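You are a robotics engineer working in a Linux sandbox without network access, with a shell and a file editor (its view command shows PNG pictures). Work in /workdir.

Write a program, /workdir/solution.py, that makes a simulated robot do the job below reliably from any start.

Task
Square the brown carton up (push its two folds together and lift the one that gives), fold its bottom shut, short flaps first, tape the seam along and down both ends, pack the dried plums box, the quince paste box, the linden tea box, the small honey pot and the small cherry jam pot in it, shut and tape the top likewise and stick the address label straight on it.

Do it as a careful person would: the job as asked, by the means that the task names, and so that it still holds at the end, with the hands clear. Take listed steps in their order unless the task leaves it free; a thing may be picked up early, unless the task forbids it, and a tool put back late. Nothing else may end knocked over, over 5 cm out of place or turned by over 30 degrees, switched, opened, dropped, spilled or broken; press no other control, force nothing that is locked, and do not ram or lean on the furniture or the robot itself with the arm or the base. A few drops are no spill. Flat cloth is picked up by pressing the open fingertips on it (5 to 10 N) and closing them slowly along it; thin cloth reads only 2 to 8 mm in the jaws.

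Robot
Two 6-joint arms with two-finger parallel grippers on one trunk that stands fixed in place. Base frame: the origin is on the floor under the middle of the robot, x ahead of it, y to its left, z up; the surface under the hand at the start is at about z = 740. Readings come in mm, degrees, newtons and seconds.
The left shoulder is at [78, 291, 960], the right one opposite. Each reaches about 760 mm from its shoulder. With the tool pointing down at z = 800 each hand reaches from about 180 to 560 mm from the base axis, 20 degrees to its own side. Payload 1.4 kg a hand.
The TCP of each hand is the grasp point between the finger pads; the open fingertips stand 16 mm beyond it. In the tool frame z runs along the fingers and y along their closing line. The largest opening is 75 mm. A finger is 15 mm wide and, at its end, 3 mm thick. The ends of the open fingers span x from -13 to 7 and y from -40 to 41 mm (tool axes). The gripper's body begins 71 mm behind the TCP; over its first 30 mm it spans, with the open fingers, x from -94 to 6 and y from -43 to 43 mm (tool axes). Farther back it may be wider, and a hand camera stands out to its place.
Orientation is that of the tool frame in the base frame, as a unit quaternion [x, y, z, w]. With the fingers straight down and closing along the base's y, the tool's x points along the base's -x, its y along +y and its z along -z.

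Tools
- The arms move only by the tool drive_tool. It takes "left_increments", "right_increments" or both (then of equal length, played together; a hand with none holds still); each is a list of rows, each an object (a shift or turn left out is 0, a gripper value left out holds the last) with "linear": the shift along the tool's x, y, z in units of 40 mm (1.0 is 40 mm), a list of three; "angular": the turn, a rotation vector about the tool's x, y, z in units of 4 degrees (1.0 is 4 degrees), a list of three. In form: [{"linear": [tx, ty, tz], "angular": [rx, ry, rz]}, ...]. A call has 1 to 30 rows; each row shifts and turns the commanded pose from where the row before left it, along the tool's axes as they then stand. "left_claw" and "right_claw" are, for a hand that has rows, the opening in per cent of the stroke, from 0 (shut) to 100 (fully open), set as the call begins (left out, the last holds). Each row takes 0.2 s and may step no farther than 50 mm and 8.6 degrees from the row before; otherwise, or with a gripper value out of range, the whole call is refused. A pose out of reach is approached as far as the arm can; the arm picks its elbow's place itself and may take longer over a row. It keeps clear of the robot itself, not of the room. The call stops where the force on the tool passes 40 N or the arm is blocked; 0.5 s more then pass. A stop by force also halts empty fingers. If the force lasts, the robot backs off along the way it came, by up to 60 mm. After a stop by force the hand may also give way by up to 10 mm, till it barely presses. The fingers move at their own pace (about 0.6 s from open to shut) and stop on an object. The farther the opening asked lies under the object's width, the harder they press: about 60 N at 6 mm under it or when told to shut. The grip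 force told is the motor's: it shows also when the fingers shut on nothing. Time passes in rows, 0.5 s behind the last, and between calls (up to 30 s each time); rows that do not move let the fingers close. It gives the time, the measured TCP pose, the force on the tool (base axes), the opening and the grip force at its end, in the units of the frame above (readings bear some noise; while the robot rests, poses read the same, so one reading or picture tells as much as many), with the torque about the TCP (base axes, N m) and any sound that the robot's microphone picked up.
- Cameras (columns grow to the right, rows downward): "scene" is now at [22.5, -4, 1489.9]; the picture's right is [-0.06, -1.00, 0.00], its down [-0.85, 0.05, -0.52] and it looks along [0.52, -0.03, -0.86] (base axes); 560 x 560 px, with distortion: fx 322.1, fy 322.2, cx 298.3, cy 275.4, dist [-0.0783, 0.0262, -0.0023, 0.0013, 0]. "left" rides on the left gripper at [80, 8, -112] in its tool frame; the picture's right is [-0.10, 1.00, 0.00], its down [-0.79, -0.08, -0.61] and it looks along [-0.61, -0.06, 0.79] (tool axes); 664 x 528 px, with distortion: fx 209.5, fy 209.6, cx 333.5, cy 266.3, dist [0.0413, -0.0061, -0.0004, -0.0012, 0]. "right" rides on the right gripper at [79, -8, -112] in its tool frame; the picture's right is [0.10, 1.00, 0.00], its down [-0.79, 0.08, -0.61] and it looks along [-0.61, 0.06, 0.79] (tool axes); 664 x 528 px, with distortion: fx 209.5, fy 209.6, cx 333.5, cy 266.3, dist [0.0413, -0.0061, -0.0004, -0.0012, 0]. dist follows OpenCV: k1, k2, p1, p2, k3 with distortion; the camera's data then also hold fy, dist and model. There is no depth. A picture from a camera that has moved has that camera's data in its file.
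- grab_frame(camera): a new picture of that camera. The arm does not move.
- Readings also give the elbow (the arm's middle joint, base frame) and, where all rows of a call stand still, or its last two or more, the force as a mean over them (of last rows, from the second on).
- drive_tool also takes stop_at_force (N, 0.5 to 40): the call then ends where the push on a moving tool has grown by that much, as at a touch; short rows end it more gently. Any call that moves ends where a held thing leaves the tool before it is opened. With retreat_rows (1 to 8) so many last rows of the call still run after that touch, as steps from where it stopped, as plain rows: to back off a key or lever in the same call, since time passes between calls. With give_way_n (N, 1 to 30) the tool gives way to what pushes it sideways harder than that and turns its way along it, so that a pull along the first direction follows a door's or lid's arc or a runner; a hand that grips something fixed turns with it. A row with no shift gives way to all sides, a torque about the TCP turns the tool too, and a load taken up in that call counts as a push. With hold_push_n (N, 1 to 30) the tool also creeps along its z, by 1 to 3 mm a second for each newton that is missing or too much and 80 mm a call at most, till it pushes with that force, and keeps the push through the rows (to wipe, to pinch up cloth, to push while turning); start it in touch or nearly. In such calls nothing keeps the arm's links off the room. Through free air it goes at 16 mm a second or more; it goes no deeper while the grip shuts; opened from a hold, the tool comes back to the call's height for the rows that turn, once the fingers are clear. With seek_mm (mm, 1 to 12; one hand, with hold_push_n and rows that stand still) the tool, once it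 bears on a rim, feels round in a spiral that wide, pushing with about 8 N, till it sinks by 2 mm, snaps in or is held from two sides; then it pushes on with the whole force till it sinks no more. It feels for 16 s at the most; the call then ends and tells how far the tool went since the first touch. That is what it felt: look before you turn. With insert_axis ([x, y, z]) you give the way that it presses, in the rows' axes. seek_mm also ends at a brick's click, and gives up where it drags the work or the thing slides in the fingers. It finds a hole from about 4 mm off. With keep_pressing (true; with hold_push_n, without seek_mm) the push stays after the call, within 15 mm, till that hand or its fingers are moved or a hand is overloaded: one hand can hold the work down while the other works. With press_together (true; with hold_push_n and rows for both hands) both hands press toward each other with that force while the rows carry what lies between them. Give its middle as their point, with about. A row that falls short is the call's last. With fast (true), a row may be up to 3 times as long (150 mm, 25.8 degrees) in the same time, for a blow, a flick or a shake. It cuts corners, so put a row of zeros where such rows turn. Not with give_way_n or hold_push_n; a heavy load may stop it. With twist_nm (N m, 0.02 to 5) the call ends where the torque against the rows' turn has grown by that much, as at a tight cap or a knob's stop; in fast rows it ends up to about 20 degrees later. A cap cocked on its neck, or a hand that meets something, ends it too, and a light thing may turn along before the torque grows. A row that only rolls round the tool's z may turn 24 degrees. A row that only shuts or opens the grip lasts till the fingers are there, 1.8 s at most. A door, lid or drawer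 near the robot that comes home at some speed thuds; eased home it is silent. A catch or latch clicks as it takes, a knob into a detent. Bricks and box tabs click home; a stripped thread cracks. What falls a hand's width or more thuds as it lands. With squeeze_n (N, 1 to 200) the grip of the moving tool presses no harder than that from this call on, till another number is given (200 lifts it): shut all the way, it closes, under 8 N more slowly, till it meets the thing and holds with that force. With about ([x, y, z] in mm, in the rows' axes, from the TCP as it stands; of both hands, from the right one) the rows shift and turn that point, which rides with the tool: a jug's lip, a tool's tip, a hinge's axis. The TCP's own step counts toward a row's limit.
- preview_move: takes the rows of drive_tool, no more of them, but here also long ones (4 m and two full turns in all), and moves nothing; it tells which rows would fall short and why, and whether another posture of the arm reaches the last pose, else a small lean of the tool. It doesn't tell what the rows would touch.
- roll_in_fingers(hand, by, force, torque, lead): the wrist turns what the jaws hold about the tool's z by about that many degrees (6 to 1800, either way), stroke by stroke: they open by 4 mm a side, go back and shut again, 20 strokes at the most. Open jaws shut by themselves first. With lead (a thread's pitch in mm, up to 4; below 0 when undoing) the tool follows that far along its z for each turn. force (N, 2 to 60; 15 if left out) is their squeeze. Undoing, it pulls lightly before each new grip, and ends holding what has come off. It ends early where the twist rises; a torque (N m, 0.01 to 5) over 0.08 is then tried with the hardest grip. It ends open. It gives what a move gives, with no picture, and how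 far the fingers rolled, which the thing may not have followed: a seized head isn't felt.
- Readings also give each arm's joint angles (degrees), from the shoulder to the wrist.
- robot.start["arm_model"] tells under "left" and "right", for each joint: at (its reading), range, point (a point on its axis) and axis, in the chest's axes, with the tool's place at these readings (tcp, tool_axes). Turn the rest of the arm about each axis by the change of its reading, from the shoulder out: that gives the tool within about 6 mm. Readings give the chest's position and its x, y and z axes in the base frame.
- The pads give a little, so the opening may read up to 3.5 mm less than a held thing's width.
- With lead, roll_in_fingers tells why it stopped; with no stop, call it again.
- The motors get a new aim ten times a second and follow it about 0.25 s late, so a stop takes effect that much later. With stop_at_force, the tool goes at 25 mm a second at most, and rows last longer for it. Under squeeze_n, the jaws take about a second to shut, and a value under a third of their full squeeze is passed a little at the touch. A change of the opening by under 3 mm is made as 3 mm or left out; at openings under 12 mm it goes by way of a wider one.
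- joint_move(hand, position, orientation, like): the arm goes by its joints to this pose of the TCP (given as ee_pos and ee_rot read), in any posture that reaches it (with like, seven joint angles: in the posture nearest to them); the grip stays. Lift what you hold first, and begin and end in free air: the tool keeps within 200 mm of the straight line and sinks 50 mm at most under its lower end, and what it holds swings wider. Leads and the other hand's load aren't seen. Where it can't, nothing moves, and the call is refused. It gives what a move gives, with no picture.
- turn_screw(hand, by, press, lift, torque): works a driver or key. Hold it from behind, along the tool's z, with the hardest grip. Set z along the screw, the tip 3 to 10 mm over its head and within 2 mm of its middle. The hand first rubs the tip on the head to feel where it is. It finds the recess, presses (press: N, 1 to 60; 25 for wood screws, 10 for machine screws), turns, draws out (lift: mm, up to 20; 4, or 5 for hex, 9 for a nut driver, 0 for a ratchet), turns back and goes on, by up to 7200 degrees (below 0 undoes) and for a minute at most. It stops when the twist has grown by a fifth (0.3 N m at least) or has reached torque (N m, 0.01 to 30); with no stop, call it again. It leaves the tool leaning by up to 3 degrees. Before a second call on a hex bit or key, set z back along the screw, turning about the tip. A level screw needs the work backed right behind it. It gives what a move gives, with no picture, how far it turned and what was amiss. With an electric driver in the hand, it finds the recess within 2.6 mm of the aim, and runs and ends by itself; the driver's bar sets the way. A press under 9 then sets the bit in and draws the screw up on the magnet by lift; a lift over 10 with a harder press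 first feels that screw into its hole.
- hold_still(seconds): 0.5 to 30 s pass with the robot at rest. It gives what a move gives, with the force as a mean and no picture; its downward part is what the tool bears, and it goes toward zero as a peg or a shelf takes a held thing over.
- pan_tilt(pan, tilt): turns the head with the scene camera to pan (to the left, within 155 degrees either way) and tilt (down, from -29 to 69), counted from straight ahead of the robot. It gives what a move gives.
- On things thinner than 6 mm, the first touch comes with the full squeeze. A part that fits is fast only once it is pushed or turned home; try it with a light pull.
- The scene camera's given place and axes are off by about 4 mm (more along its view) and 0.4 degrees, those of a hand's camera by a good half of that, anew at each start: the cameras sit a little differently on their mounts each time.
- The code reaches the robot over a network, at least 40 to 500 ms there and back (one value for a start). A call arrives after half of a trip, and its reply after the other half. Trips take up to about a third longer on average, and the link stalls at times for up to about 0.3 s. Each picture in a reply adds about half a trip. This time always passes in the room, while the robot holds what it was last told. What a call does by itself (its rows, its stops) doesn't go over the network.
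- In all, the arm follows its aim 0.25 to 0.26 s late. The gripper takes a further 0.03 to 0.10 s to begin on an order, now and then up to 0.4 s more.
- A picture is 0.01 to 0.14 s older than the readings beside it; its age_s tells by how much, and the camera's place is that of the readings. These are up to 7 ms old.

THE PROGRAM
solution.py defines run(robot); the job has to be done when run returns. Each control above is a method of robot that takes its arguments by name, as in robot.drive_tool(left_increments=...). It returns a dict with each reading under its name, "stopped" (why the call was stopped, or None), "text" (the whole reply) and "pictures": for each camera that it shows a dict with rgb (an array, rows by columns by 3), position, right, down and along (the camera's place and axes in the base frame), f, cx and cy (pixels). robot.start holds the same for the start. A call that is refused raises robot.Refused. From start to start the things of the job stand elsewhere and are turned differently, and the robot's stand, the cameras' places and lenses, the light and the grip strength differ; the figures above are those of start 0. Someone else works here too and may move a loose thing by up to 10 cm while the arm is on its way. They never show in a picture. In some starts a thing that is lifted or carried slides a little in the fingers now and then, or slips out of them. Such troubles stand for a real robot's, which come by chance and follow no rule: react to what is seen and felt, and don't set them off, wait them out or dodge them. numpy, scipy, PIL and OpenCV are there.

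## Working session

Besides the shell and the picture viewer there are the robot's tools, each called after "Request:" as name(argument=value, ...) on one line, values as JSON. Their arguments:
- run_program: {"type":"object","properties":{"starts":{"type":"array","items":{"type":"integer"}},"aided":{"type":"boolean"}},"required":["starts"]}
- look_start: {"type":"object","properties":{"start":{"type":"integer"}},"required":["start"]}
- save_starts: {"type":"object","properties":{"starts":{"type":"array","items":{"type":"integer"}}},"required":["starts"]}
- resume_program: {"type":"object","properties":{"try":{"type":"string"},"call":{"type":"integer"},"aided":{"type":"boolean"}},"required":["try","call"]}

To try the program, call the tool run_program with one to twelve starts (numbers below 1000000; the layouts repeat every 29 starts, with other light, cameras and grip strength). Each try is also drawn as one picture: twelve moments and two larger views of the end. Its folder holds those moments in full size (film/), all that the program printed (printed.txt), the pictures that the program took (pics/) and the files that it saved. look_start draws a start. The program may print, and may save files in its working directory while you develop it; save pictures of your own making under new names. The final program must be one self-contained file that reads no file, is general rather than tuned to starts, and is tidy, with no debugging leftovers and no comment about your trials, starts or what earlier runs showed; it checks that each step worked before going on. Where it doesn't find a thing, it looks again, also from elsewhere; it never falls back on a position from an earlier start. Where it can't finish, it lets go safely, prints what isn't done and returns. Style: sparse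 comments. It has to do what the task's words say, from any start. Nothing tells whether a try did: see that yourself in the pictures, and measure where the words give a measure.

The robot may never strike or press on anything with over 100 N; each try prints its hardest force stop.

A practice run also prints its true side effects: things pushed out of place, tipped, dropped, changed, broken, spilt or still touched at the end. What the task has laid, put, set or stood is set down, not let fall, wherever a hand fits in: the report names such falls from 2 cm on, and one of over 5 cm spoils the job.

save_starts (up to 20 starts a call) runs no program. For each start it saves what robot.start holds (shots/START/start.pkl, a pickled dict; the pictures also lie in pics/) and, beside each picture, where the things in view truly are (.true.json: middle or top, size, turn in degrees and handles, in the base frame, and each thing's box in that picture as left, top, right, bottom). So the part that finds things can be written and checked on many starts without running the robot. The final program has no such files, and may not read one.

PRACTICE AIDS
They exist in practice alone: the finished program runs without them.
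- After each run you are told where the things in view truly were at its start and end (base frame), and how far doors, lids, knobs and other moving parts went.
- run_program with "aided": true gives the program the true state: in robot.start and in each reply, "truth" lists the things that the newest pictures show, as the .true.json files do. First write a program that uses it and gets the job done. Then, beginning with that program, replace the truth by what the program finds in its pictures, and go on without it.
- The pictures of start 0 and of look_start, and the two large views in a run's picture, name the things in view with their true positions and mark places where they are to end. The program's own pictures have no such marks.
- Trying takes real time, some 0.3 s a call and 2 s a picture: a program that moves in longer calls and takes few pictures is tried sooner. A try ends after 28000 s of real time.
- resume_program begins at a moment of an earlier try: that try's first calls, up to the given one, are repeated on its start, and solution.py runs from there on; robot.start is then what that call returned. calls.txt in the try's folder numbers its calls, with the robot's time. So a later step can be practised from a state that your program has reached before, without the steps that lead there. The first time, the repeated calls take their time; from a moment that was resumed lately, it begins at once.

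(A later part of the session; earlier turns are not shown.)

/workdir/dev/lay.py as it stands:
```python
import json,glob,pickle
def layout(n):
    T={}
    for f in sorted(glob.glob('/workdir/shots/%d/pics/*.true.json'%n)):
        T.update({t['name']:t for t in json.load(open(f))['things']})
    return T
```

```bash
cd /workdir; cat src/j_job.py dev/harness.py dev/dry.py dev/mark.py
```

```text
from i_taping import *


# ---------------------------------------------------------------- the job

LANE = {'left': 310, 'right': 370}      # things keep so far from the middle, out of the carton's way
# in the carton: the fingertips' x and y, what the thing rests on, the hand's lean to the side, how far the thing reaches past the tips
SLOTS = {'dried plums box': (-28, -36, 0, -20, 22), 'linden tea box': (-28, 24, 0, 5, 20), 'honey pot': (30, -33, 0, -20, 0),
         'cherry jam pot': (30, 24, 0, 5, 0), 'quince paste box': (-26, 20, 43, 2, -20)}
PACKING_LEAN, PACKING_DEPTH, FLOOR = 12, 14, 7 - OUTSIDE[2]
LABEL_HALF, LABEL_FREE = 57, 97


def packing_grasps(thing):
    grasp = tip_at([-SLOTS[thing.name][4], 0, thing.size[2] - PACKING_DEPTH], turn(Y, -PACKING_LEAN) @ DOWN)
    return frame(axes=turn(Z, np.arange(0, 360, 15 if thing.round else 180))) @ grasp


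def lowering(box, thing, lean, sway, share):
    """The tool on its way from above the flaps (share 0) down to the thing's slot (1)."""
    x, y, bed, side, _ = SLOTS[thing.name]
    below = thing.size[2] - PACKING_DEPTH
    bottom = FLOOR + bed + 1 + below * np.cos(np.radians(side)) + thing.size[1] / 2 * np.sin(np.radians(abs(side)))
    top, entry = HALF[2] + FLAP + below + 24, max(40, bottom + 25)
    place = [np.interp(share, [0, .6, .85, 1], values) for values in ([x * .6, x, x, x], [y * .3, y * .7, y, y], [top, entry, bottom + 18, bottom])]
    late = np.minimum(share / .6, 1)
    return box @ tip_at(xyz(*place), turn(X, sway + (side - sway) * late) @ turn(Z, 180 * (x < 0)) @ turn(Y, (lean - PACKING_LEAN) * late - lean) @ DOWN)


def label_pinch(dip, slant, flip):
    """The fingertips on the label's edge; x runs along the label."""
    return tip_at(np.zeros(3), turn(Y, dip) @ turn(Z, slant) @ pointing(X, Z) @ turn(Z, flip))


def laying(site, slant, flip, height):
    """The label's far end meets the carton first and stays there while the hand comes down."""
    reach = np.sqrt(LABEL_FREE ** 2 - np.minimum(height, 66) ** 2)
    return site @ frame(xyz(LABEL_HALF - reach, 0, height)) @ label_pinch(32, slant, flip)


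class Job(Taper):
    def __init__(self, robot):
        super().__init__(robot)
        self.gun_home, self.gun_grasp, self.packed, self.labelled = None, None, set(), None

    def reserve_gun_park(self):
        gun, places = self.gun, ways(range(200, 640, 15), range(-640, -300, 15), range(-180, 180, 10)).T
        self.gun_home, (self.gun_grasp, _) = gun.pose, self.choose_grasp(gun, *grasps(gun))
        corners = np.vstack([apply(pose, HULL * half) for pose, half in gun.body])
        inmost = (stand(*places.T)[:, 1] @ np.c_[corners, np.ones(len(corners))].T).max(1)
        pots = [thing for thing in self.goods if thing.round]
        middles = (stand(*places.T) @ np.r_[gun.middle, 1])[:, :2]
        crowding = sum(np.linalg.norm(middles - thing.pose[:2, 3], axis=1) < 150 for thing in pots)
        cost = np.clip(inmost + LANE['right'] + 10, 0, None) * 2 + crowding * 15
        gun.set_aside = self.free_site(gun, places, cost, [self.gun_grasp, TAPING_GRASP], [thing.name for thing in pots] + ['carton'])
        self.reserved = moved(gun.set_aside, [(pose, half + 18) for pose, half in gun.body])
        return True

    def set_aside(self, thing):
        """Moves one of the goods out of the way, or nearer, if need be."""
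        self.see(thing)
        arm, here = self.arm_for(thing), spot(thing.pose)
        side, lane = SIGN[arm.side], LANE[arm.side]
        if thing.set_aside is not None and np.linalg.norm(gap(thing.set_aside, thing.pose)[:2]) < 25:
            return True
        clear = self.gauge(thing.body, list(self.blocks), 99, self.reserved)(here)[0] > 0
        if clear and side * here[1] > lane - 20 and self.plan_taking(thing, thing.pose, packing_grasps(thing))[0] > 7:
            return True
        if self.plan_taking(thing, thing.pose, grasps(thing)[0])[0] < 2:
            return self.coax(thing)
        tool, grasp = self.choose_grasp(thing, *grasps(thing))
        places = ways(range(200, 640, 15), np.arange(200, 660, 15) * side, range(0, 360, 30)).T
        cost = np.clip(lane + 30 - side * places[:, 1], 0, None) * 2 + np.linalg.norm(places[:, :2] - here[:2], axis=1) * .1
        cost += np.clip(np.linalg.norm(places[:, :2] - arm.points[0, :2], axis=1) - 440, 0, None)
        thing.set_aside = self.free_site(thing, places, cost, [grasp, packing_grasps(thing)])
        self.take_up(thing, tool, grasp)
        self.put_down(arm, thing.set_aside)

    def move_gun(self, goal):
        self.see(self.gun)
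        if (np.abs(gap(self.gun.pose, goal)[[0, 1, 5]]) < [20, 20, 10]).all():
            self.reserved = []
            return True
        self.take_up(self.gun, self.gun_grasp, self.gun_grasp)
        self.put_down(self.right, goal)

    def plan_packing(self, box, thing):
        lean, sway = ways((12, 20, 28, 36), (0, -10, -20, -30))
        stages = [(lowering(box, thing, lean, sway, share), panels(box, self.angles)) for share in (0, .2, .4, .6, 1)]
        room, way = self.pick(self.arm_for(thing), stages, lean * .1 + np.abs(sway - SLOTS[thing.name][3]) * .1, width=thing.size[1] + 4)
        return room + 3, lean[way], sway[way]

    def pack(self, thing):
        self.see_box()
        if thing.name in self.packed:
            if self.find(self.look(), thing) is None:
                return True
            self.packed.remove(thing.name)
        arm = self.arm_for(thing)
        lean, sway = self.ready(lambda box: self.plan_packing(box, thing), [390, 0, 90])
        self.see(thing)
        grips = packing_grasps(thing)
        if self.plan_taking(thing, thing.pose, grips)[0] < 2:
            thing.set_aside = None
            return self.set_aside(thing) and False
        self.take_up(thing, *self.choose_grasp(thing, grips, grips))
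        path = lowering(self.box, thing, lean, sway, np.linspace(0, 1, 21))
        self.come(arm, path[0])
        self.check_held(arm)
        self.push((arm, path[:18]))
        self.settle(arm, times=2)
        self.push((arm, path[18:]))
        self.packed.add(thing.name)
        self.grip(arm, arm.width + 9, squeeze_n=200)
        arm.hold(None)
        self.slide(arm, back(path[-1], 18), *path[12::-2])

    def plan_label(self, box, slant, flip):
        way, side = ways((180, 0, 90, 270), (-33, 33))
        sites = box @ frame(xyz(0, side * (way % 180 == 0), OUTSIDE[2]), turn(Z, way))
        stages = [(laying(sites, slant, flip, height), solid(box)) for height in (100, 66, 6)] + [(back(laying(sites, slant, flip, 6), 50), [])]
        room, pick = self.pick(self.left, stages, (way > 0) * (way != 180) * 6., excuse=20, width=4)
        if room < 0:
            return room, None, None
        axes, cost = pressing((0, 12, 24, 36))
        presses, left = tip_at(apply(sites[pick], [12, 0, 0]), axes), self.balls_at(self.left, stages[2][0][pick], width=10)[0]
        spare, press = self.pick(self.right, [(lifted(presses, 30), [left]), (presses, [left, *solid(box)])], cost, width=0)
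        return min(room, spare), sites[pick], presses[press]

    def stick_label(self):
        label, left, right = self.label, self.left, self.right
        self.see_box()
        if self.labelled is not None:
            return True
        self.see(label)
        dip, slant, flip = ways((25, 33, 41), (0, -15, 15, -30, 30), (0, 180))
        grips = frame(xyz(13 - LABEL_HALF - 7 * np.abs(np.sin(np.radians(slant))), 0, 75)) @ label_pinch(dip, slant, flip)
        stages = [(label.pose @ frame(offset) @ grips, moved(label.pose, label.body[:1])) for offset in ([-35, 0, 0], [0, 0, 0], [-10, 0, 60])]
        room, way = self.pick(left, stages, (dip - 25) * .3 + np.abs(slant) * .15, [label.name], excuse=20, width=24)
        enough(room, 'take the label')
        self.reserved = moved(self.gun_home, [(pose, half + 25) for pose, half in self.gun.body])
        site, press = self.ready(lambda box: self.plan_label(box, slant[way], flip[way]), [420, -20, 100], (150, 180, 42))
        self.grip(left, 24)
        self.come(left, stages[0][0][way])
        self.confirm(left, label)
        self.slide(left, label.pose @ frame(-X * 20) @ grips[way], label.pose @ grips[way], mm=5)
        self.settle(left)
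        self.grip(left, 0)
        self.slide(left, *label.pose @ frame([[-5, 0, 20], [-10, 0, 50], [-20, 0, 110]]) @ grips[way], mm=4)
        left.load = np.array([[x, 0, 70, 32.] for x in (-16, 14)])
        path = laying(site, slant[way], flip[way], np.r_[100:66:-6, 66:5:-4])
        self.come(left, path[0])
        left.hold(None)
        self.push((left, path[:7]))
        self.settle(left)
        self.push((left, path[7:]))
        self.labelled = inverse(self.box) @ site
        self.grip(right, 0)
        self.come(right, lifted(press, 30))
        self.slide(right, press, mm=5)
        self.lean_on(right, 0, 8)
        self.grip(left, 10)
        self.slide(left, frame(site[:3, 0] * -30 + Z * 4) @ path[-1], mm=3)
        self.slide(left, frame(site[:3, 0] * -60 + Z * 40) @ path[-1])
        self.park(left)
        self.lean_on(right, 8, 0)
        self.slide(right, lifted(press, 30))

    def let_go(self):
        """Puts down what is held and gets both hands clear."""
        for arm in self.arms.values():
            with suppress(Trouble, self.robot.Refused):
                self.drive({arm: [arm.aim]}, {arm: [np.zeros(6)]})
                if arm.thing:
                    self.slide(arm, lifted(arm.goal, 30))
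            with suppress(Trouble, self.robot.Refused):
                if arm.thing is self.gun:
                    self.put_down(arm, self.gun.set_aside)
                elif arm.thing:
                    places = ways(range(200, 640, 15), np.arange(100, 660, 15) * SIGN[arm.side], range(0, 360, 30)).T
                    self.put_down(arm, self.free_site(arm.thing, places, np.abs(np.abs(places[:, 1]) - 400), [arm.grasp]))
                elif np.abs(arm.aim - PARKED).max() > 3:
                    self.release(arm, min(75, arm.width + 25) if arm.width > arm.asked + 1.2 else arm.asked, 50)
        with suppress(Trouble, self.robot.Refused):
            self.park()

    def attempt(self, step, *details):
        """Each step first looks whether it is done, so it is repeated till it says so."""
        reason = 'it does not come out right'
        for _ in range(7):
            try:
                if step(*details):
                    return
            except (Trouble, self.robot.Refused) as trouble:
                reason = trouble
                self.let_go()
        raise Trouble(reason)

    def steps(self):
        def closing(end):
            yield 'fold the short flaps of the ' + end, self.fold_short
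            yield 'fold a long flap of the ' + end, self.fold_long, (0, 1), [470, -115, 98]
            yield 'fold the other long flap of the ' + end, self.fold_long, (0, -1), [490, -135, 132]
            yield 'tape the ' + end, self.tape_up, [490, -135, 132]

        yield 'find the things', self.survey
        yield 'find a place for the tape gun', self.reserve_gun_park
        for thing in sorted(self.goods, key=lambda thing: thing.pose[0, 3]):
            yield 'move the %s out of the way' % thing.name, self.set_aside, thing
        yield 'move the tape gun out of the way', self.move_gun, self.gun.set_aside
        yield 'square the carton up', self.square_up
        yield 'stand the carton up', self.stand_up
        yield from closing('bottom')
        yield 'turn the carton over', self.turn_over
        for thing in self.goods:
            yield 'pack the ' + thing.name, self.pack, thing
        yield from closing('top')
        yield 'stick the label on', self.stick_label
        yield 'put the tape gun back', self.move_gun, self.gun_home


def run(robot):
    job = Job(robot)
    for name, *step in job.steps():
        try:
            job.attempt(*step)
        except Trouble as trouble:
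            print('Not done: %s, and what follows (%s).' % (name, trouble))
            return
    print('Done.')
"""sim harness: solution.py = `from harness import *` + `def run(robot): main(robot, until=...)`.
log.txt (log), marks.pkl (checkpoints: resume at the call named by 'MARK'), cases.pkl (perception cases), world.pkl"""
import warnings; warnings.simplefilter("ignore")
import sys,pickle,glob,traceback,time,os,copy; sys.path[:0]=['/workdir/src','/workdir/dev']
from spy import *
from j_job import *
from old import truth_box
from ds import thing_truth,thing_err
np.set_printoptions(precision=1,suppress=True,linewidth=190)
def append(name,x):
    with open(name,'ab') as f: pickle.dump(x,f)
def items(name):
    with open(name,'rb') as f:
        while True:
            try: yield pickle.load(f)
            except EOFError: return
def where(): return '<'.join('%s:%d'%(f.name,f.lineno) for f in traceback.extract_stack()[::-1] if '/src/' in f.filename and 'motion' not in f.filename)[:110]
def state(j): return pickle.dumps({k:v for k,v in vars(j).items() if k not in('robot','reply','scene','shots','now')})
class Dev(Job):
    shots=None; now={}
    def say(s,*a): log('%5d %5.0f'%(s.robot.n,s.robot.time),*a)
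    def look(s,c='scene'):
        n=s.robot.n; v=super().look(c)
        if s.robot.n>n:
            g=s.robot.last; s.now={t['name']:t for t in g.get('truth') or []}
            s.shot=(c,pack_picture(g['pictures'][c]),{h:(a.read_q,a.read_pose,a.width) for h,a in s.arms.items()},s.now,s.robot.n)
        if s.shots is not None: s.shots.append(s.shot)
        return v
    def case(s,kind,call,*args):
        if s.shots is not None: return call()
        shot=vars(s).pop('shot',None); before=state(s); s.shot=shot; s.shots=[]
        try: return call()
        finally: append('cases.pkl',(kind,args,before,s.shots)); s.shots=None
    def true_box(s,tag='',camera=None):
        if camera: s.look(camera)
        try: B,a,U,an=truth_box(s.now)
        except Exception: return s.say('   truth',tag,'none')
        if s.box is not None and s.now.get('brown carton inside'):
            t=s.now['brown carton inside']; return s.say('   truth',tag,t['top'][:2],'%.0f'%(t['yaw']%180),' '.join('%s%s=%.0f'%(n.split()[2][0],n.split()[3][0],t['now']) for n,t in sorted(s.now.items()) if n.endswith(('flap','wall'))))
        if U is None: s.say('   truth',tag,'tube %.0f'%a,B[:3,3],'x',B[:3,0]*100,'z',B[:3,2]*100)
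        else: s.say('   truth',tag,spot(U),'z %.1f skew %.0f'%(U[2,3],a-90),[an.get(f) for f in FLAPS])
    def see_box(s):
        want=spot(s.box),[round(s.angles[f]) for f in FLAPS]
        s.case('box',super().see_box); s.say('  box',spot(s.box),[round(s.angles[f]) for f in FLAPS],'expected',*want); s.true_box()
    def see_tube(s):
        want=spot(s.base); s.case('tube',super().see_tube); s.say('  tube',spot(s.base),'%.0f'%s.opening,'expected',want)
        w=s.now.get('brown carton')
        if w: s.say('   truth base',w['centre'],'%.1f'%wrap(w['yaw']+90,180),[t['now'] for n,t in s.now.items() if n.endswith('wall')])
    def see(s,*things):
        s.case('see',lambda:Job.see(s,*things),[t.name for t in things])
        for t in things: s.say('  see',t.name,spot(t.pose),'err',thing_err(s.now,t))
    def confirm(s,arm,t):
        before=spot(t.pose); s.case('confirm',lambda:Job.confirm(s,arm,t),arm.side,t.name); s.say('  confirm',t.name,'moved',spot(t.pose)-before,'err',thing_err(s.now,t))
    def grip(s,arm,mm,**k):
        w=super().grip(arm,mm,**k)
        if mm==0 and w>.05: s.say('  grip',arm.side,w)
        return w
    verbose=False
    def drive(s,paths,leads=None,**k):
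        try: return super().drive(paths,leads,**k)
        finally:
            w=where()
            for a in paths:
                e=gap(a.goal,a.pose); drift=np.linalg.norm(gap(a.sent,a.read_pose)[:3])
                if s.verbose or np.linalg.norm(e[:3])>14 and k.get('rest')!=0: s.say('     ',a.side[0],w[:48],a.pose[:3,3].round(),'err',e.round(),'lag %.0f'%drift)
            if s.verbose=='snap' and 'settle' not in [f.name for f in traceback.extract_stack()] and k.get('rest')!=0: s.snap()
    def snap(s,*cams):
        for c in cams or ['scene']: g=s.robot.grab_frame(camera=c); s.now={t['name']:t for t in g.get('truth') or []}
        s.true_box('snap')
    def put_down(s,arm,pose): s.say('  put',arm.thing.name,spot(pose)); super().put_down(arm,pose)
    def carry(s,p): s.say('  carry',p[0],p[-1]); super().carry(p)
    def drag(s,h,p,*a,**k): r=super().drag(h,p,*a,**k); s.say('  drag',p[0],spot(r)); return r
    def feel(s,box,d): r=super().feel(box,d); s.say('  feel',apply(inverse(box),r[:3,3])); return r
    def lay_tape(s,*a): r=super().lay_tape(*a); s.say('  tape',a[0],r,len(s.sounds),'snap' in s.sounds); return r
    def ready(s,plan,*a):
        r=super().ready(plan,*a); s.say('  ready room %.0f'%plan(s.box)[0]); return r
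    def let_go(s):
        e=sys.exc_info()
        if e[1]: s.say('TROUBLE',repr(e[1])[:200],'<'.join('%s:%d'%(f.name,f.lineno) for f in traceback.extract_tb(e[2])[::-1] if '/src/' in f.filename)); s.troubles+=1
        s.snap('left','right','scene')
        if s.troubles>s.most: raise StopIteration
        super().let_go()
    def survey(s):
        r=s.case('survey',super().survey); s.say('offsets',s.left.offset,s.right.offset)
        st=copy.deepcopy({k:v for k,v in s.robot.start.items() if k!='truth'})
        for c in st['pictures'].values(): c.pop('rgb')
        pickle.dump((st,s.table,s.leaflet,s.base@inverse(LOWER_WALL),{t.name:t.pose for t in(s.gun,s.label,*s.goods)}),open('world.pkl','wb')); return r
def resumed(robot):
    r=robot.start
    for f in sorted(glob.glob('/workdir/runs/*/marks.pkl'))[::-1]:
        for t,pos,n,index,blob in items(f):
            if abs(t-r['time'])<.06 and np.allclose(pos,[*r['left_ee_pos'],*r['right_ee_pos']],atol=.3): log('resumed',f,n); return n,index,pickle.loads(blob)
    raise RuntimeError('no mark')
def main(robot,until=None,most=3,cls=None,seconds=5000,after=None,verbose=False):
    t0=time.time(); spy=Spy(robot); cls=cls or Dev; first=0
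    if robot.start['time']>0:
        spy.n,first,saved=resumed(robot); spy.start=pickle.load(open('/workdir/shots/12/start.pkl','rb')); j=cls(spy)
        for t,new in zip([saved['gun'],saved['label'],*saved['goods']],all_things()):
            vars(t).update({k:v for k,v in vars(new).items() if k not in vars(t) or k in('marks','body','second','tint','sign')})
        for h in SIDES: vars(saved['arms'][h]).update({k:v for k,v in vars(j.arms[h]).items() if k not in vars(saved['arms'][h])})
        vars(j).update(saved); j.take(robot.start)
    else: j=cls(spy)
    j.troubles,j.most,j.verbose=0,most,verbose; name=''
    def marked(index,name,step):
        def call(*a):
            if spy.time>seconds: raise StopIteration
            j.wait(.5); shot=vars(j).pop('shot',None); r=j.reply
            append('marks.pkl',(r['time'],[*r['left_ee_pos'],*r['right_ee_pos']],spy.n,index,state(j))); j.say('MARK',index,name)
            return step(*a)
        return call
    try:
        for index,(name,step,*details) in enumerate(j.steps()):
            if index<first: continue
            if until and name.startswith(until): break
            j.attempt(marked(index,name,step),*details)
        else: name='ALL DONE'
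        if after: after(j)
    except StopIteration: name='GAVE UP at '+name
    except Trouble as e: name='FAILED %s: %s'%(name,e)
    except Exception: log(traceback.format_exc()); name='CRASH in '+name
    j.say('END',name); print('%s; troubles %d; sim %.0f s, real %.0f s'%(name,j.troubles,spy.time,time.time()-t0))
"""offline run of the whole job with perfect perception: python3 dev/dry.py LAYOUT... [-v] [-s FIRSTSTEP]"""
import sys,os,pickle,glob,time,traceback,copy; sys.path[:0]=['/workdir/src','/workdir/dev']
from j_job import *
from lay import layout
np.set_printoptions(precision=0,suppress=True,linewidth=200)
V='-v' in sys.argv; UNTIL=sys.argv[sys.argv.index('-u')+1] if '-u' in sys.argv else None
class Mock:
    class Refused(Exception): pass
    def __init__(s,st): s.start=st; s.r=dict(st,stopped=None,text=''); s.rows=0; s.calls=0
    def drive_tool(s,**k): s.rows+=len(k.get('left_increments') or k['right_increments'])+4; s.calls+=1; return s.r
    def hold_still(s,**k): return s.r
    preview_move=joint_move=pan_tilt=hold_still
class Dry(Job):
    notes=None
    def say(s,*a): s.notes.append(' '.join(str(x) for x in a))
    def take(s,r):
        for a in s.arms.values(): a.read_q=a.aim-a.slack(a.aim); a.read_pose=a.nominal(a.read_q)
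        return r
    def settle(s,*a,**k): pass
    def look(s,c='scene'): return None
    def find(s,v,t): return None
    def see(s,*t): s.park()
    def confirm(s,*a): pass
    def see_tube(s): s.park(); s.blocks['carton']=tube(s.base,s.opening)
    def see_box(s): s.park(); s.seen=dict(s.angles); s.note(s.box)
    def check_held(s,a,last=None): a.width=a.thing.size[1]
    def feel(s,box,d): return box
    def roller(s,box): return tape_way(TOP_END)[0]-Z
    def roll(s,*a,**k): super().roll(*a,**k); s.sounds.append('rip')
    def grip(s,a,mm,**k): a.width=2.6 if mm==0 and a.width in(30,74) else mm; s.robot.rows+=8; return 2.6 if mm==0 else mm
    def survey(s): s.park(); return True
    def drive(s,paths,leads=None,**k):
        n=max(map(len,paths.values())); Q={a:np.array(padded(paths.get(a,[a.aim]),n)) for a in s.arms.values()}
        o=['%s self %.0f'%(a.side,d) for a in paths for d in[s.self_room(a,Q[a]+np.array(padded((leads or {}).get(a,[a.lead]),n))).min()] if d<-1]
        d=ball_distance(*[a.balls(q) for a,q in Q.items()]).min(); o+=['arms %.0f'%d]*int(d<28)
        for a in paths:
            b=a.balls(Q[a])
            o+=['%s %s %.0f'%(a.side,nm,d) for nm,bl in s.blocks.items() if bl and nm not in('carton','table') and nm not in s.skip for d in [min(box_distance(b,*x).min() for x in bl)] if d<1]
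        if o: s.say('!',[f.name for f in traceback.extract_stack() if 'src' in f.filename and 'motion' not in f.filename][-1],*o)
        return super().drive(paths,leads,**k)
    skip=()
    def reach(s,arm,pose,o,mm=55,thing=None):
        s.skip=(thing.name,) if thing else ()
        return super().reach(arm,pose,o,mm,thing)
    def put_down(s,arm,pose):
        s.skip=(arm.thing.name,); s.say('put',spot(pose)); super().put_down(arm,pose)
    def carry(s,p): s.say('carry',p[-1]); super().carry(p)
    def drag(s,h,p,*a,**k): s.skip=k.get('ignore',()); r=super().drag(h,p,*a,**k); s.say('drag',spot(r)); return r
    def ready(s,plan,*a):
        r=super().ready(plan,*a); s.say('r=%.0f'%plan(s.box)[0]); return r
    def let_go(s):
        e=sys.exc_info(); s.say('TROUBLE',e[1],[(f.name,f.lineno) for f in traceback.extract_tb(e[2])[1:]]); raise StopIteration
def world(n):
    """start, table, leaflet, flat, poses"""
    f='/workdir/dev/worlds/%d.pkl'%n
    return pickle.load(open(f,'rb'))
def make(n,seed=0):
    st,table,leaflet,flat,poses=world(n); j=Dry(Mock(st)); j.notes=[]
    for a in j.arms.values(): a.offset=np.array([0,-.3,1.3,-1.1,.5,5.]); a.reset()
    j.table,j.leaflet=table,leaflet; j.blocks['table']=[block(table[0]@frame(-Z*50),[*table[1][:2]*2,100])]
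    j.blocks['leaflet']=moved(leaflet,[(LEAFLET[0][0]@frame([30,0,0]),LEAFLET[0][1]+[30,0,0])]); j.base=flat@LOWER_WALL; j.blocks['carton']=tube(j.base,2)
    for t in(j.gun,j.label,*j.goods): j.place(t,poses[t.name])
    return j
def go(n,until=None):
    j=make(n); t00=time.time(); out=[]
    for name,*step in j.steps():
        if until and name.startswith(until): return j
        if UNTIL and name.startswith(UNTIL): break
        j.notes=[]; t=time.time(); r=j.robot.rows; ok=True
        try: j.attempt(*step)
        except StopIteration: ok=False
        except Trouble as e: j.say('FAILED',e); ok=False
        bad=any(x[0] in'!TF' or (x[:2]=='r=' and float(x[2:])<5) for x in j.notes)
        if V or bad: out.append('  %-40s %4.0fs cpu %4.0fs  %s'%(name,(j.robot.rows-r)*.2,time.time()-t,'; '.join(dict.fromkeys(j.notes))))
        if not ok: break
    if out or V: print('%d: %s sim %.0fs cpu %.0fs calls %d'%(n,'ok' if ok else 'FAIL',j.robot.rows*.2,time.time()-t00,j.robot.calls),*out,sep='\n',flush=True); return j
if __name__=='__main__':
    L=[int(a) for a in sys.argv[1:] if a.isdigit()] or sorted(int(os.path.basename(f)[:-4]) for f in glob.glob('/workdir/dev/worlds/*.pkl'))
    if len(L)==1: go(L[0])
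    else:
        from multiprocessing import Pool
        def one(n): go(n)
        with Pool(2) as p: p.map(one,L,1)
"""load(run_start, call) -> Dry job at that checkpoint"""
import sys; sys.path[:0]=['/workdir/src','/workdir/dev']
from dry import *
from harness import items,unpack_picture
def revive(blob,cls=Dry):
    j=cls(Mock(pickle.load(open('/workdir/shots/12/start.pkl','rb')))); saved=pickle.loads(blob)
    for t,new in zip([saved['gun'],saved['label'],*saved['goods']],all_things()):
        vars(t).update({k:v for k,v in vars(new).items() if k not in vars(t) or k in('marks','body','second','tint','sign')})
    for h in SIDES: vars(saved['arms'][h]).update({k:v for k,v in vars(j.arms[h]).items() if k not in vars(saved['arms'][h])})
    vars(j).update(saved); j.notes=[]; return j
def load(run,call):
    return revive(next(m[4] for m in items('/workdir/runs/%s/marks.pkl'%run) if m[2]==call))
def describe(R): z=R[:3,2]; return '(lean %.0f to %.0f, x to %.0f/%.0f)'%(np.degrees(np.arccos(-z[2])),heading(z),heading(R[:3,0]),np.degrees(np.arcsin(R[2,0])))
```

```bash
cd /workdir; cat src/d_view.py; cat solution.py
```

```text
from c_carton import *


# ---------------------------------------------------------------- pictures

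# hue, its spread, weakest and strongest colouring, darkest and lightest
TINTS = {'card': (-24, 24, .24, 1, -2.2, 1), 'red': (3, 16, .65, 9, -2.5, 1), 'orange': (-38, 14, .55, 9, -2, 1),
         'yellow': (-62, 20, .48, 9, -2, 1), 'purple': (50, 22, .42, 9, -2.2, .1), 'green': (-122, 32, .17, 9, -2, .1),
         'white': (30, 55, .09, .3, .12, 9), 'slate': (78, 30, .17, .7, -2.6, -.45), 'table': (0, 999, -1, .1, -.7, .5)}


class View:
    """A picture with its camera's true pose. Colours are log ratios to the table's green: red/green, blue/green, green."""

    def __init__(self, picture, pose, balls=(), green=None):
        self.pose, self.tints = pose, {}
        self.focal, self.middle = np.array([picture['f'], picture['fy']]), np.array([picture['cx'], picture['cy']])
        self.dist = np.array(picture['dist'], float)
        self.rgb = cv2.GaussianBlur(np.asarray(picture['rgb'], np.float32), (0, 0), .6) + 6
        self.clear = np.ones(self.rgb.shape[:2], np.float32)
        self.hide(balls)
        red, mid, blue = np.log(self.rgb).transpose(2, 0, 1)
        colour = np.dstack([red - mid, blue - mid, mid])
        spots = grid(np.arange(380, 700, 8), np.arange(-500, 500, 8), TABLE)
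        seen = self.at(colour, spots)[self.at(self.clear, spots, 0) > .9]
        seen = seen[(seen[:, 0] < 0) & (seen[:, 1] < 0) & (seen[:, :2].sum(1) < -.16) & (seen[:, 2] > 3.9)]
        self.green = np.median(seen, 0) if green is None or len(seen) > 600 else green
        self.colour = (colour - self.green).astype(np.float32)

    def hide(self, balls):
        ring = np.radians(np.arange(0, 360, 30))
        for *centre, radius in balls:
            ray = centre - self.pose[:3, 3]
            if ray @ self.pose[:3, 2] > radius + np.linalg.norm(ray) * .35:
                across = pointing(ray, self.pose[:3, 1] + .1)[:, :2] * (radius + 3 + np.linalg.norm(ray) / 60)
                self.fill(self.clear, centre + np.c_[np.cos(ring), np.sin(ring)] @ across.T, 0)

    def fill(self, layer, points, value=1):
        corners = np.clip(self.project(points), -3000, 3000) * 16
        cv2.fillConvexPoly(layer, cv2.convexHull(corners.astype(np.int32)), value, shift=4)

    def project(self, points, pose=None):
        pose = self.pose if pose is None else pose
        v = (np.asarray(points, float) - pose[:3, 3]) @ pose[:3, :3]
        x, y = np.moveaxis(v[..., :2] / np.maximum(v[..., 2:], 1e-3), -1, 0)
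        k1, k2, p1, p2, k3 = self.dist
        r = np.minimum(x * x + y * y, 5)
        bent = np.stack([x * k + 2 * p1 * x * y + p2 * (r + 2 * x * x), y * k + 2 * p2 * x * y + p1 * (r + 2 * y * y)], -1)
        return bent * self.focal + self.middle

    def read(self, layer, pixels, outside=np.nan):
        flat = np.clip(pixels, -9, 9999).astype(np.float32).reshape(-1, 2)
        rows = np.pad(flat, ((0, 1024 - len(flat) % 1024), (0, 0))).reshape(-1, 1024, 2)
        values = cv2.remap(layer, rows, None, cv2.INTER_LINEAR, borderValue=(outside,) * 4)
        return values.reshape(-1, *layer.shape[2:])[:len(flat)].reshape(*pixels.shape[:-1], *layer.shape[2:])

    def at(self, layer, points, outside=np.nan):
        return self.read(layer, self.project(points), outside)

    def ground(self, pixels, height=TABLE):
        lens = np.array([[self.focal[0], 0, self.middle[0]], [0, self.focal[1], self.middle[1]], [0, 0, 1]])
        flat = cv2.undistortPoints(np.reshape(pixels, (-1, 1, 2)).astype(float), lens, self.dist)[:, 0]
        rays = np.c_[flat, np.ones(len(flat))] @ self.pose[:3, :3].T
        return self.pose[:3, 3] + rays * ((height - self.pose[2, 3]) / np.minimum(rays[:, 2], -1e-3))[:, None]

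    def tint(self, name):
        """For each pixel, from 0 to 1, whether it has this colour."""
        if name == 'any':
            return 1 - self.tint('table')
        if name not in self.tints:
            hue, spread, weakest, strongest, darkest, lightest = TINTS[name]
            red, blue, light = self.colour.transpose(2, 0, 1)
            strength, off = np.hypot(red, blue), np.abs(wrap(np.degrees(np.arctan2(blue, red)) - hue))
            tests = (spread - off) / 8, (strength - weakest) / .06, (strongest - strength) / .06, (light - darkest) / .2, (lightest - light) / .2
            self.tints[name] = np.clip(np.min(tests, 0) + .5, 0, 1).astype(np.float32)
        return self.tints[name]

    def cover(self, blocks):
        layer = np.zeros_like(self.clear)
        for pose, half in blocks:
            self.fill(layer, apply(pose, HULL * half))
        return layer


HULL = grid(*[[-1, 0, 1]] * 3).reshape(-1, 3)


# ---------------------------------------------------------------- fitting blocks to pictures

def struck(blocks, eye, targets, depth):
    """Whether the rays from the eye toward the targets meet a block within so many times their length."""
    hit = np.zeros(len(targets), bool)
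    for pose, half in blocks:
        axes = np.linalg.inv(pose[:3, :3]).T
        start, rays = (eye - pose[:3, 3]) @ axes, (targets - eye) @ axes + 1e-9
        ends = np.array([-half - start, half - start])[:, None] / rays
        enter, leave = ends.min(0).max(1), ends.max(0).min(1)
        hit |= (enter < leave) & (enter < depth) & (leave > 0)
    return hit


def outline(blocks, eye, step):
    """Points on the blocks' visible contours: place, direction, outward normal, block, and whether only background lies beyond."""
    rows = []
    for index, (pose, half) in enumerate(blocks):
        seen = np.linalg.solve(pose[:3, :3], eye - pose[:3, 3])
        for k, a, b in itertools.product(np.flatnonzero(half > 4), (-1, 1), (-1, 1)):
            i, j = (k + 1) % 3, (k + 2) % 3
            if (a * seen[i] > half[i]) != (b * seen[j] > half[j]):
                count = max(1, int(2 * half[k] / step))
                corner = a * half[i] * pose[:3, i] + b * half[j] * pose[:3, j]
                normal = unit(np.cross(pose[:3, k], pose[:3, 3] + corner - eye))
                normal *= np.sign(normal @ (a * pose[:3, i] + b * pose[:3, j]))
                places = pose[:3, 3] + corner + np.outer((np.arange(count) + .5) / count * 2 - 1, half[k] * pose[:3, k])
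                rows.append(np.c_[places, np.tile([*pose[:3, k], *normal, index], (count, 1))])
    rows = np.vstack(rows)
    rows = rows[~struck(blocks, eye, rows[:, :3] + rows[:, 6:9] * .4, 1.008)]
    places, normals = rows[:, :3], rows[:, 6:9]
    free = ~np.any([struck(blocks, eye, places + normals * out, np.inf) for out in (.4, 4, 8)], 0)
    return places, rows[:, 3:6], normals, rows[:, 9].astype(int), free


def stretched(blocks):
    return np.array([pose * np.r_[half, 1] for pose, half in blocks])


def find_edges(view, blocks, tint, reach, step=8, inner=False):
    """Looks across the contours for the picture's edges. Returns block, place in it, pixel and normal of each, and the share found."""
    places, along, out, owner, free = outline(blocks, view.pose[:3, 3], step)
    pixels = view.project(places)
    normals = (view.project(places + along) - pixels) @ [[0, 1], [-1, 0]]
    normals /= np.linalg.norm(normals, axis=1, keepdims=True) + 1e-9
    normals *= np.sign(((view.project(places + out) - pixels) * normals).sum(1, keepdims=True))
    shifts = np.arange(-reach - 2.5, reach + 2.6, .5)
    spots = pixels[:, None] + shifts[:, None] * normals[:, None]
    member, rgb = view.read(view.tint(tint), spots, 0), view.read(view.rgb, spots, 0)
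    clear = ndimage.minimum_filter1d(view.read(view.clear, spots, 0), 11)[:, 5:-5] > .9
    change = rgb[:, 6:-4] - rgb[:, 4:-6]
    inside, beyond = np.maximum(member[:, :-10], member[:, 2:-8]), member[:, 10:]
    contrast = np.linalg.norm(change, axis=-1)
    rim = (inside > .5) & (beyond < .5)
    hue = np.linalg.norm(change - change.mean(-1, keepdims=True), axis=-1)
    strength = np.where(free[:, None], rim * (hue + contrast * .1) * 4, inner * (inside > .5) * contrast) * clear
    best = (strength * (1 - .3 * (shifts[5:-5] / reach) ** 2)).argmax(1)
    top = strength[np.arange(len(best)), best]
    weights = np.clip(strength - top[:, None] * .6, 0, None) * (np.abs(np.arange(strength.shape[1]) - best[:, None]) <= 3)
    pixels = pixels + normals * (weights @ shifts[5:-5] / (weights.sum(1) + 1e-9))[:, None]
    visible = clear[:, int(2 * reach)] & ((places - view.pose[:3, 3]) @ view.pose[:3, 2] > 20)
    found = (top > 8) & visible
    local = np.einsum('nij,nj->ni', np.linalg.inv(stretched(blocks))[owner, :3], np.c_[places, np.ones(len(places))])
    return owner[found], local[found], pixels[found], normals[found], (found & free).sum() / ((visible & free).sum() + 3)


def fit(views, model, guess, spread, tint, reaches=(10, 6, 4, 3, 2), cameras=None, worth=40, **options):
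    """Adjusts the values from which model makes blocks (and cameras the views' poses). Also gives the share of the outline that matches."""
    guess = np.array(guess, float)
    values, spread = guess.copy(), np.broadcast_to(spread, guess.shape)

    def errors(values):
        poses = stretched(model(values))
        parts = []
        for view, camera, (owner, local, pixels, normals, _) in zip(views, cameras(values) if cameras else [None] * len(views), edges):
            places = np.einsum('nij,nj->ni', poses[owner, :3, :3], local) + poses[owner, :3, 3]
            parts.append(((view.project(places, camera) - pixels) * normals).sum(1))
        return np.concatenate(parts)

    for reach in reaches:
        edges = [find_edges(view, model(values), tint, reach, **options) for view in views]
        counts = [len(found[0]) for found in edges]
        trust = np.repeat(np.minimum(1, worth / (np.array(counts) + 1)), counts) / max(.7, reach / 4) ** 2
        error = errors(values)
        slopes = np.transpose([errors(values + step) - error for step in np.diag(spread / 100)]) * 100
        change, pull = np.zeros(len(values)), (values - guess) / spread
        for scale in (.6, .35, .25):
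            weighted = slopes.T * trust / (1 + ((error + slopes @ change) / max(.7, reach * scale)) ** 2) ** 2
            change = -np.linalg.solve(weighted @ slopes + np.eye(len(values)), weighted @ error + pull)
        values = values + change * spread
        for view, camera in zip(views, cameras(values) if cameras else ()):
            view.pose = camera
    close = np.mean(np.abs(errors(values)) < 1.5) if sum(counts) else 0
    return values, close * np.mean([found[-1] for found in edges])


def misses(view, blocks, tint):
    """How many points of the contours have no edge in the picture."""
    places, _, out, _, free = outline(blocks, view.pose[:3, 3], 6)
    pixels = view.project(places)
    normals = view.project(places + out) - pixels
    spots = pixels[:, None] + np.arange(-3, 4)[:, None] * (normals / (np.linalg.norm(normals, axis=1, keepdims=True) + 1e-9))[:, None]
    member, light = view.read(view.tint(tint), spots, 0), view.read(view.colour, spots, 0)[..., 2]
    step = np.abs(light[:, 3:-1] - light[:, 1:-3]).max(1)
    edge = member[:, :2].max(1) * np.where(free, 1 - member[:, -1], np.minimum(step / .25, 1))
    return (1 - edge) @ (view.read(view.clear, spots, 0).min(1) > .9)


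def search(view, blocks, tint, middle, spread, step, yaws, beyond=None):
    """The best (match, x, y, yaw) on a grid for blocks on the table: the colour just inside their outline and not just outside."""
    offsets = np.arange(-spread, spread + 1, step)
    shifts, best = grid(offsets, offsets, 0).reshape(-1, 1, 3), (-1, 0, 0, 0)
    member, other = view.tint(tint), view.tint(beyond) if beyond else 1 - view.tint(tint)
    for yaw in yaws:
        places, _, out, _, free = outline(moved(stand(*middle, yaw), blocks), view.pose[:3, 3], max(6, step))
        inner, outer = (view.project(places[free] + out[free] * side * max(4, step * .8) + shifts) for side in (-1, 1))
        clear = view.read(view.clear, inner, 0) * view.read(view.clear, outer, 0)
        match = (view.read(member, inner, 0) * view.read(other, outer, 0) * clear).sum(1) / (.8 * clear.sum(1) + .2 * free.sum() + 1)
        best = max(best, (match.max(), *(middle + shifts[match.argmax(), 0, :2]), yaw))
    return best


def patches(view, tint, least, height, region=None):
    """Middles of the colour's patches of at least so many square mm, on the plane at that height; the largest first."""
    mask = ((view.tint(tint) * view.clear > .5) * (1 if region is None else region)).astype(np.uint8)
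    found = []
    for contour in cv2.findContours(cv2.morphologyEx(mask, cv2.MORPH_CLOSE, np.ones((3, 3))), cv2.RETR_EXTERNAL, cv2.CHAIN_APPROX_NONE)[0]:
        hull = cv2.convexHull(view.ground(contour, height)[:, :2].astype(np.float32))
        moments = cv2.moments(hull)
        if moments['m00'] > least:
            found.append((moments['m00'], np.array([moments['m10'], moments['m01']]) / moments['m00'], hull[:, 0]))
    return sorted(found, key=lambda patch: -patch[0])
import sys; sys.path[:0]=['/workdir/src','/workdir/dev']
from harness import *
def run(robot): main(robot, until='stick', most=1)
```

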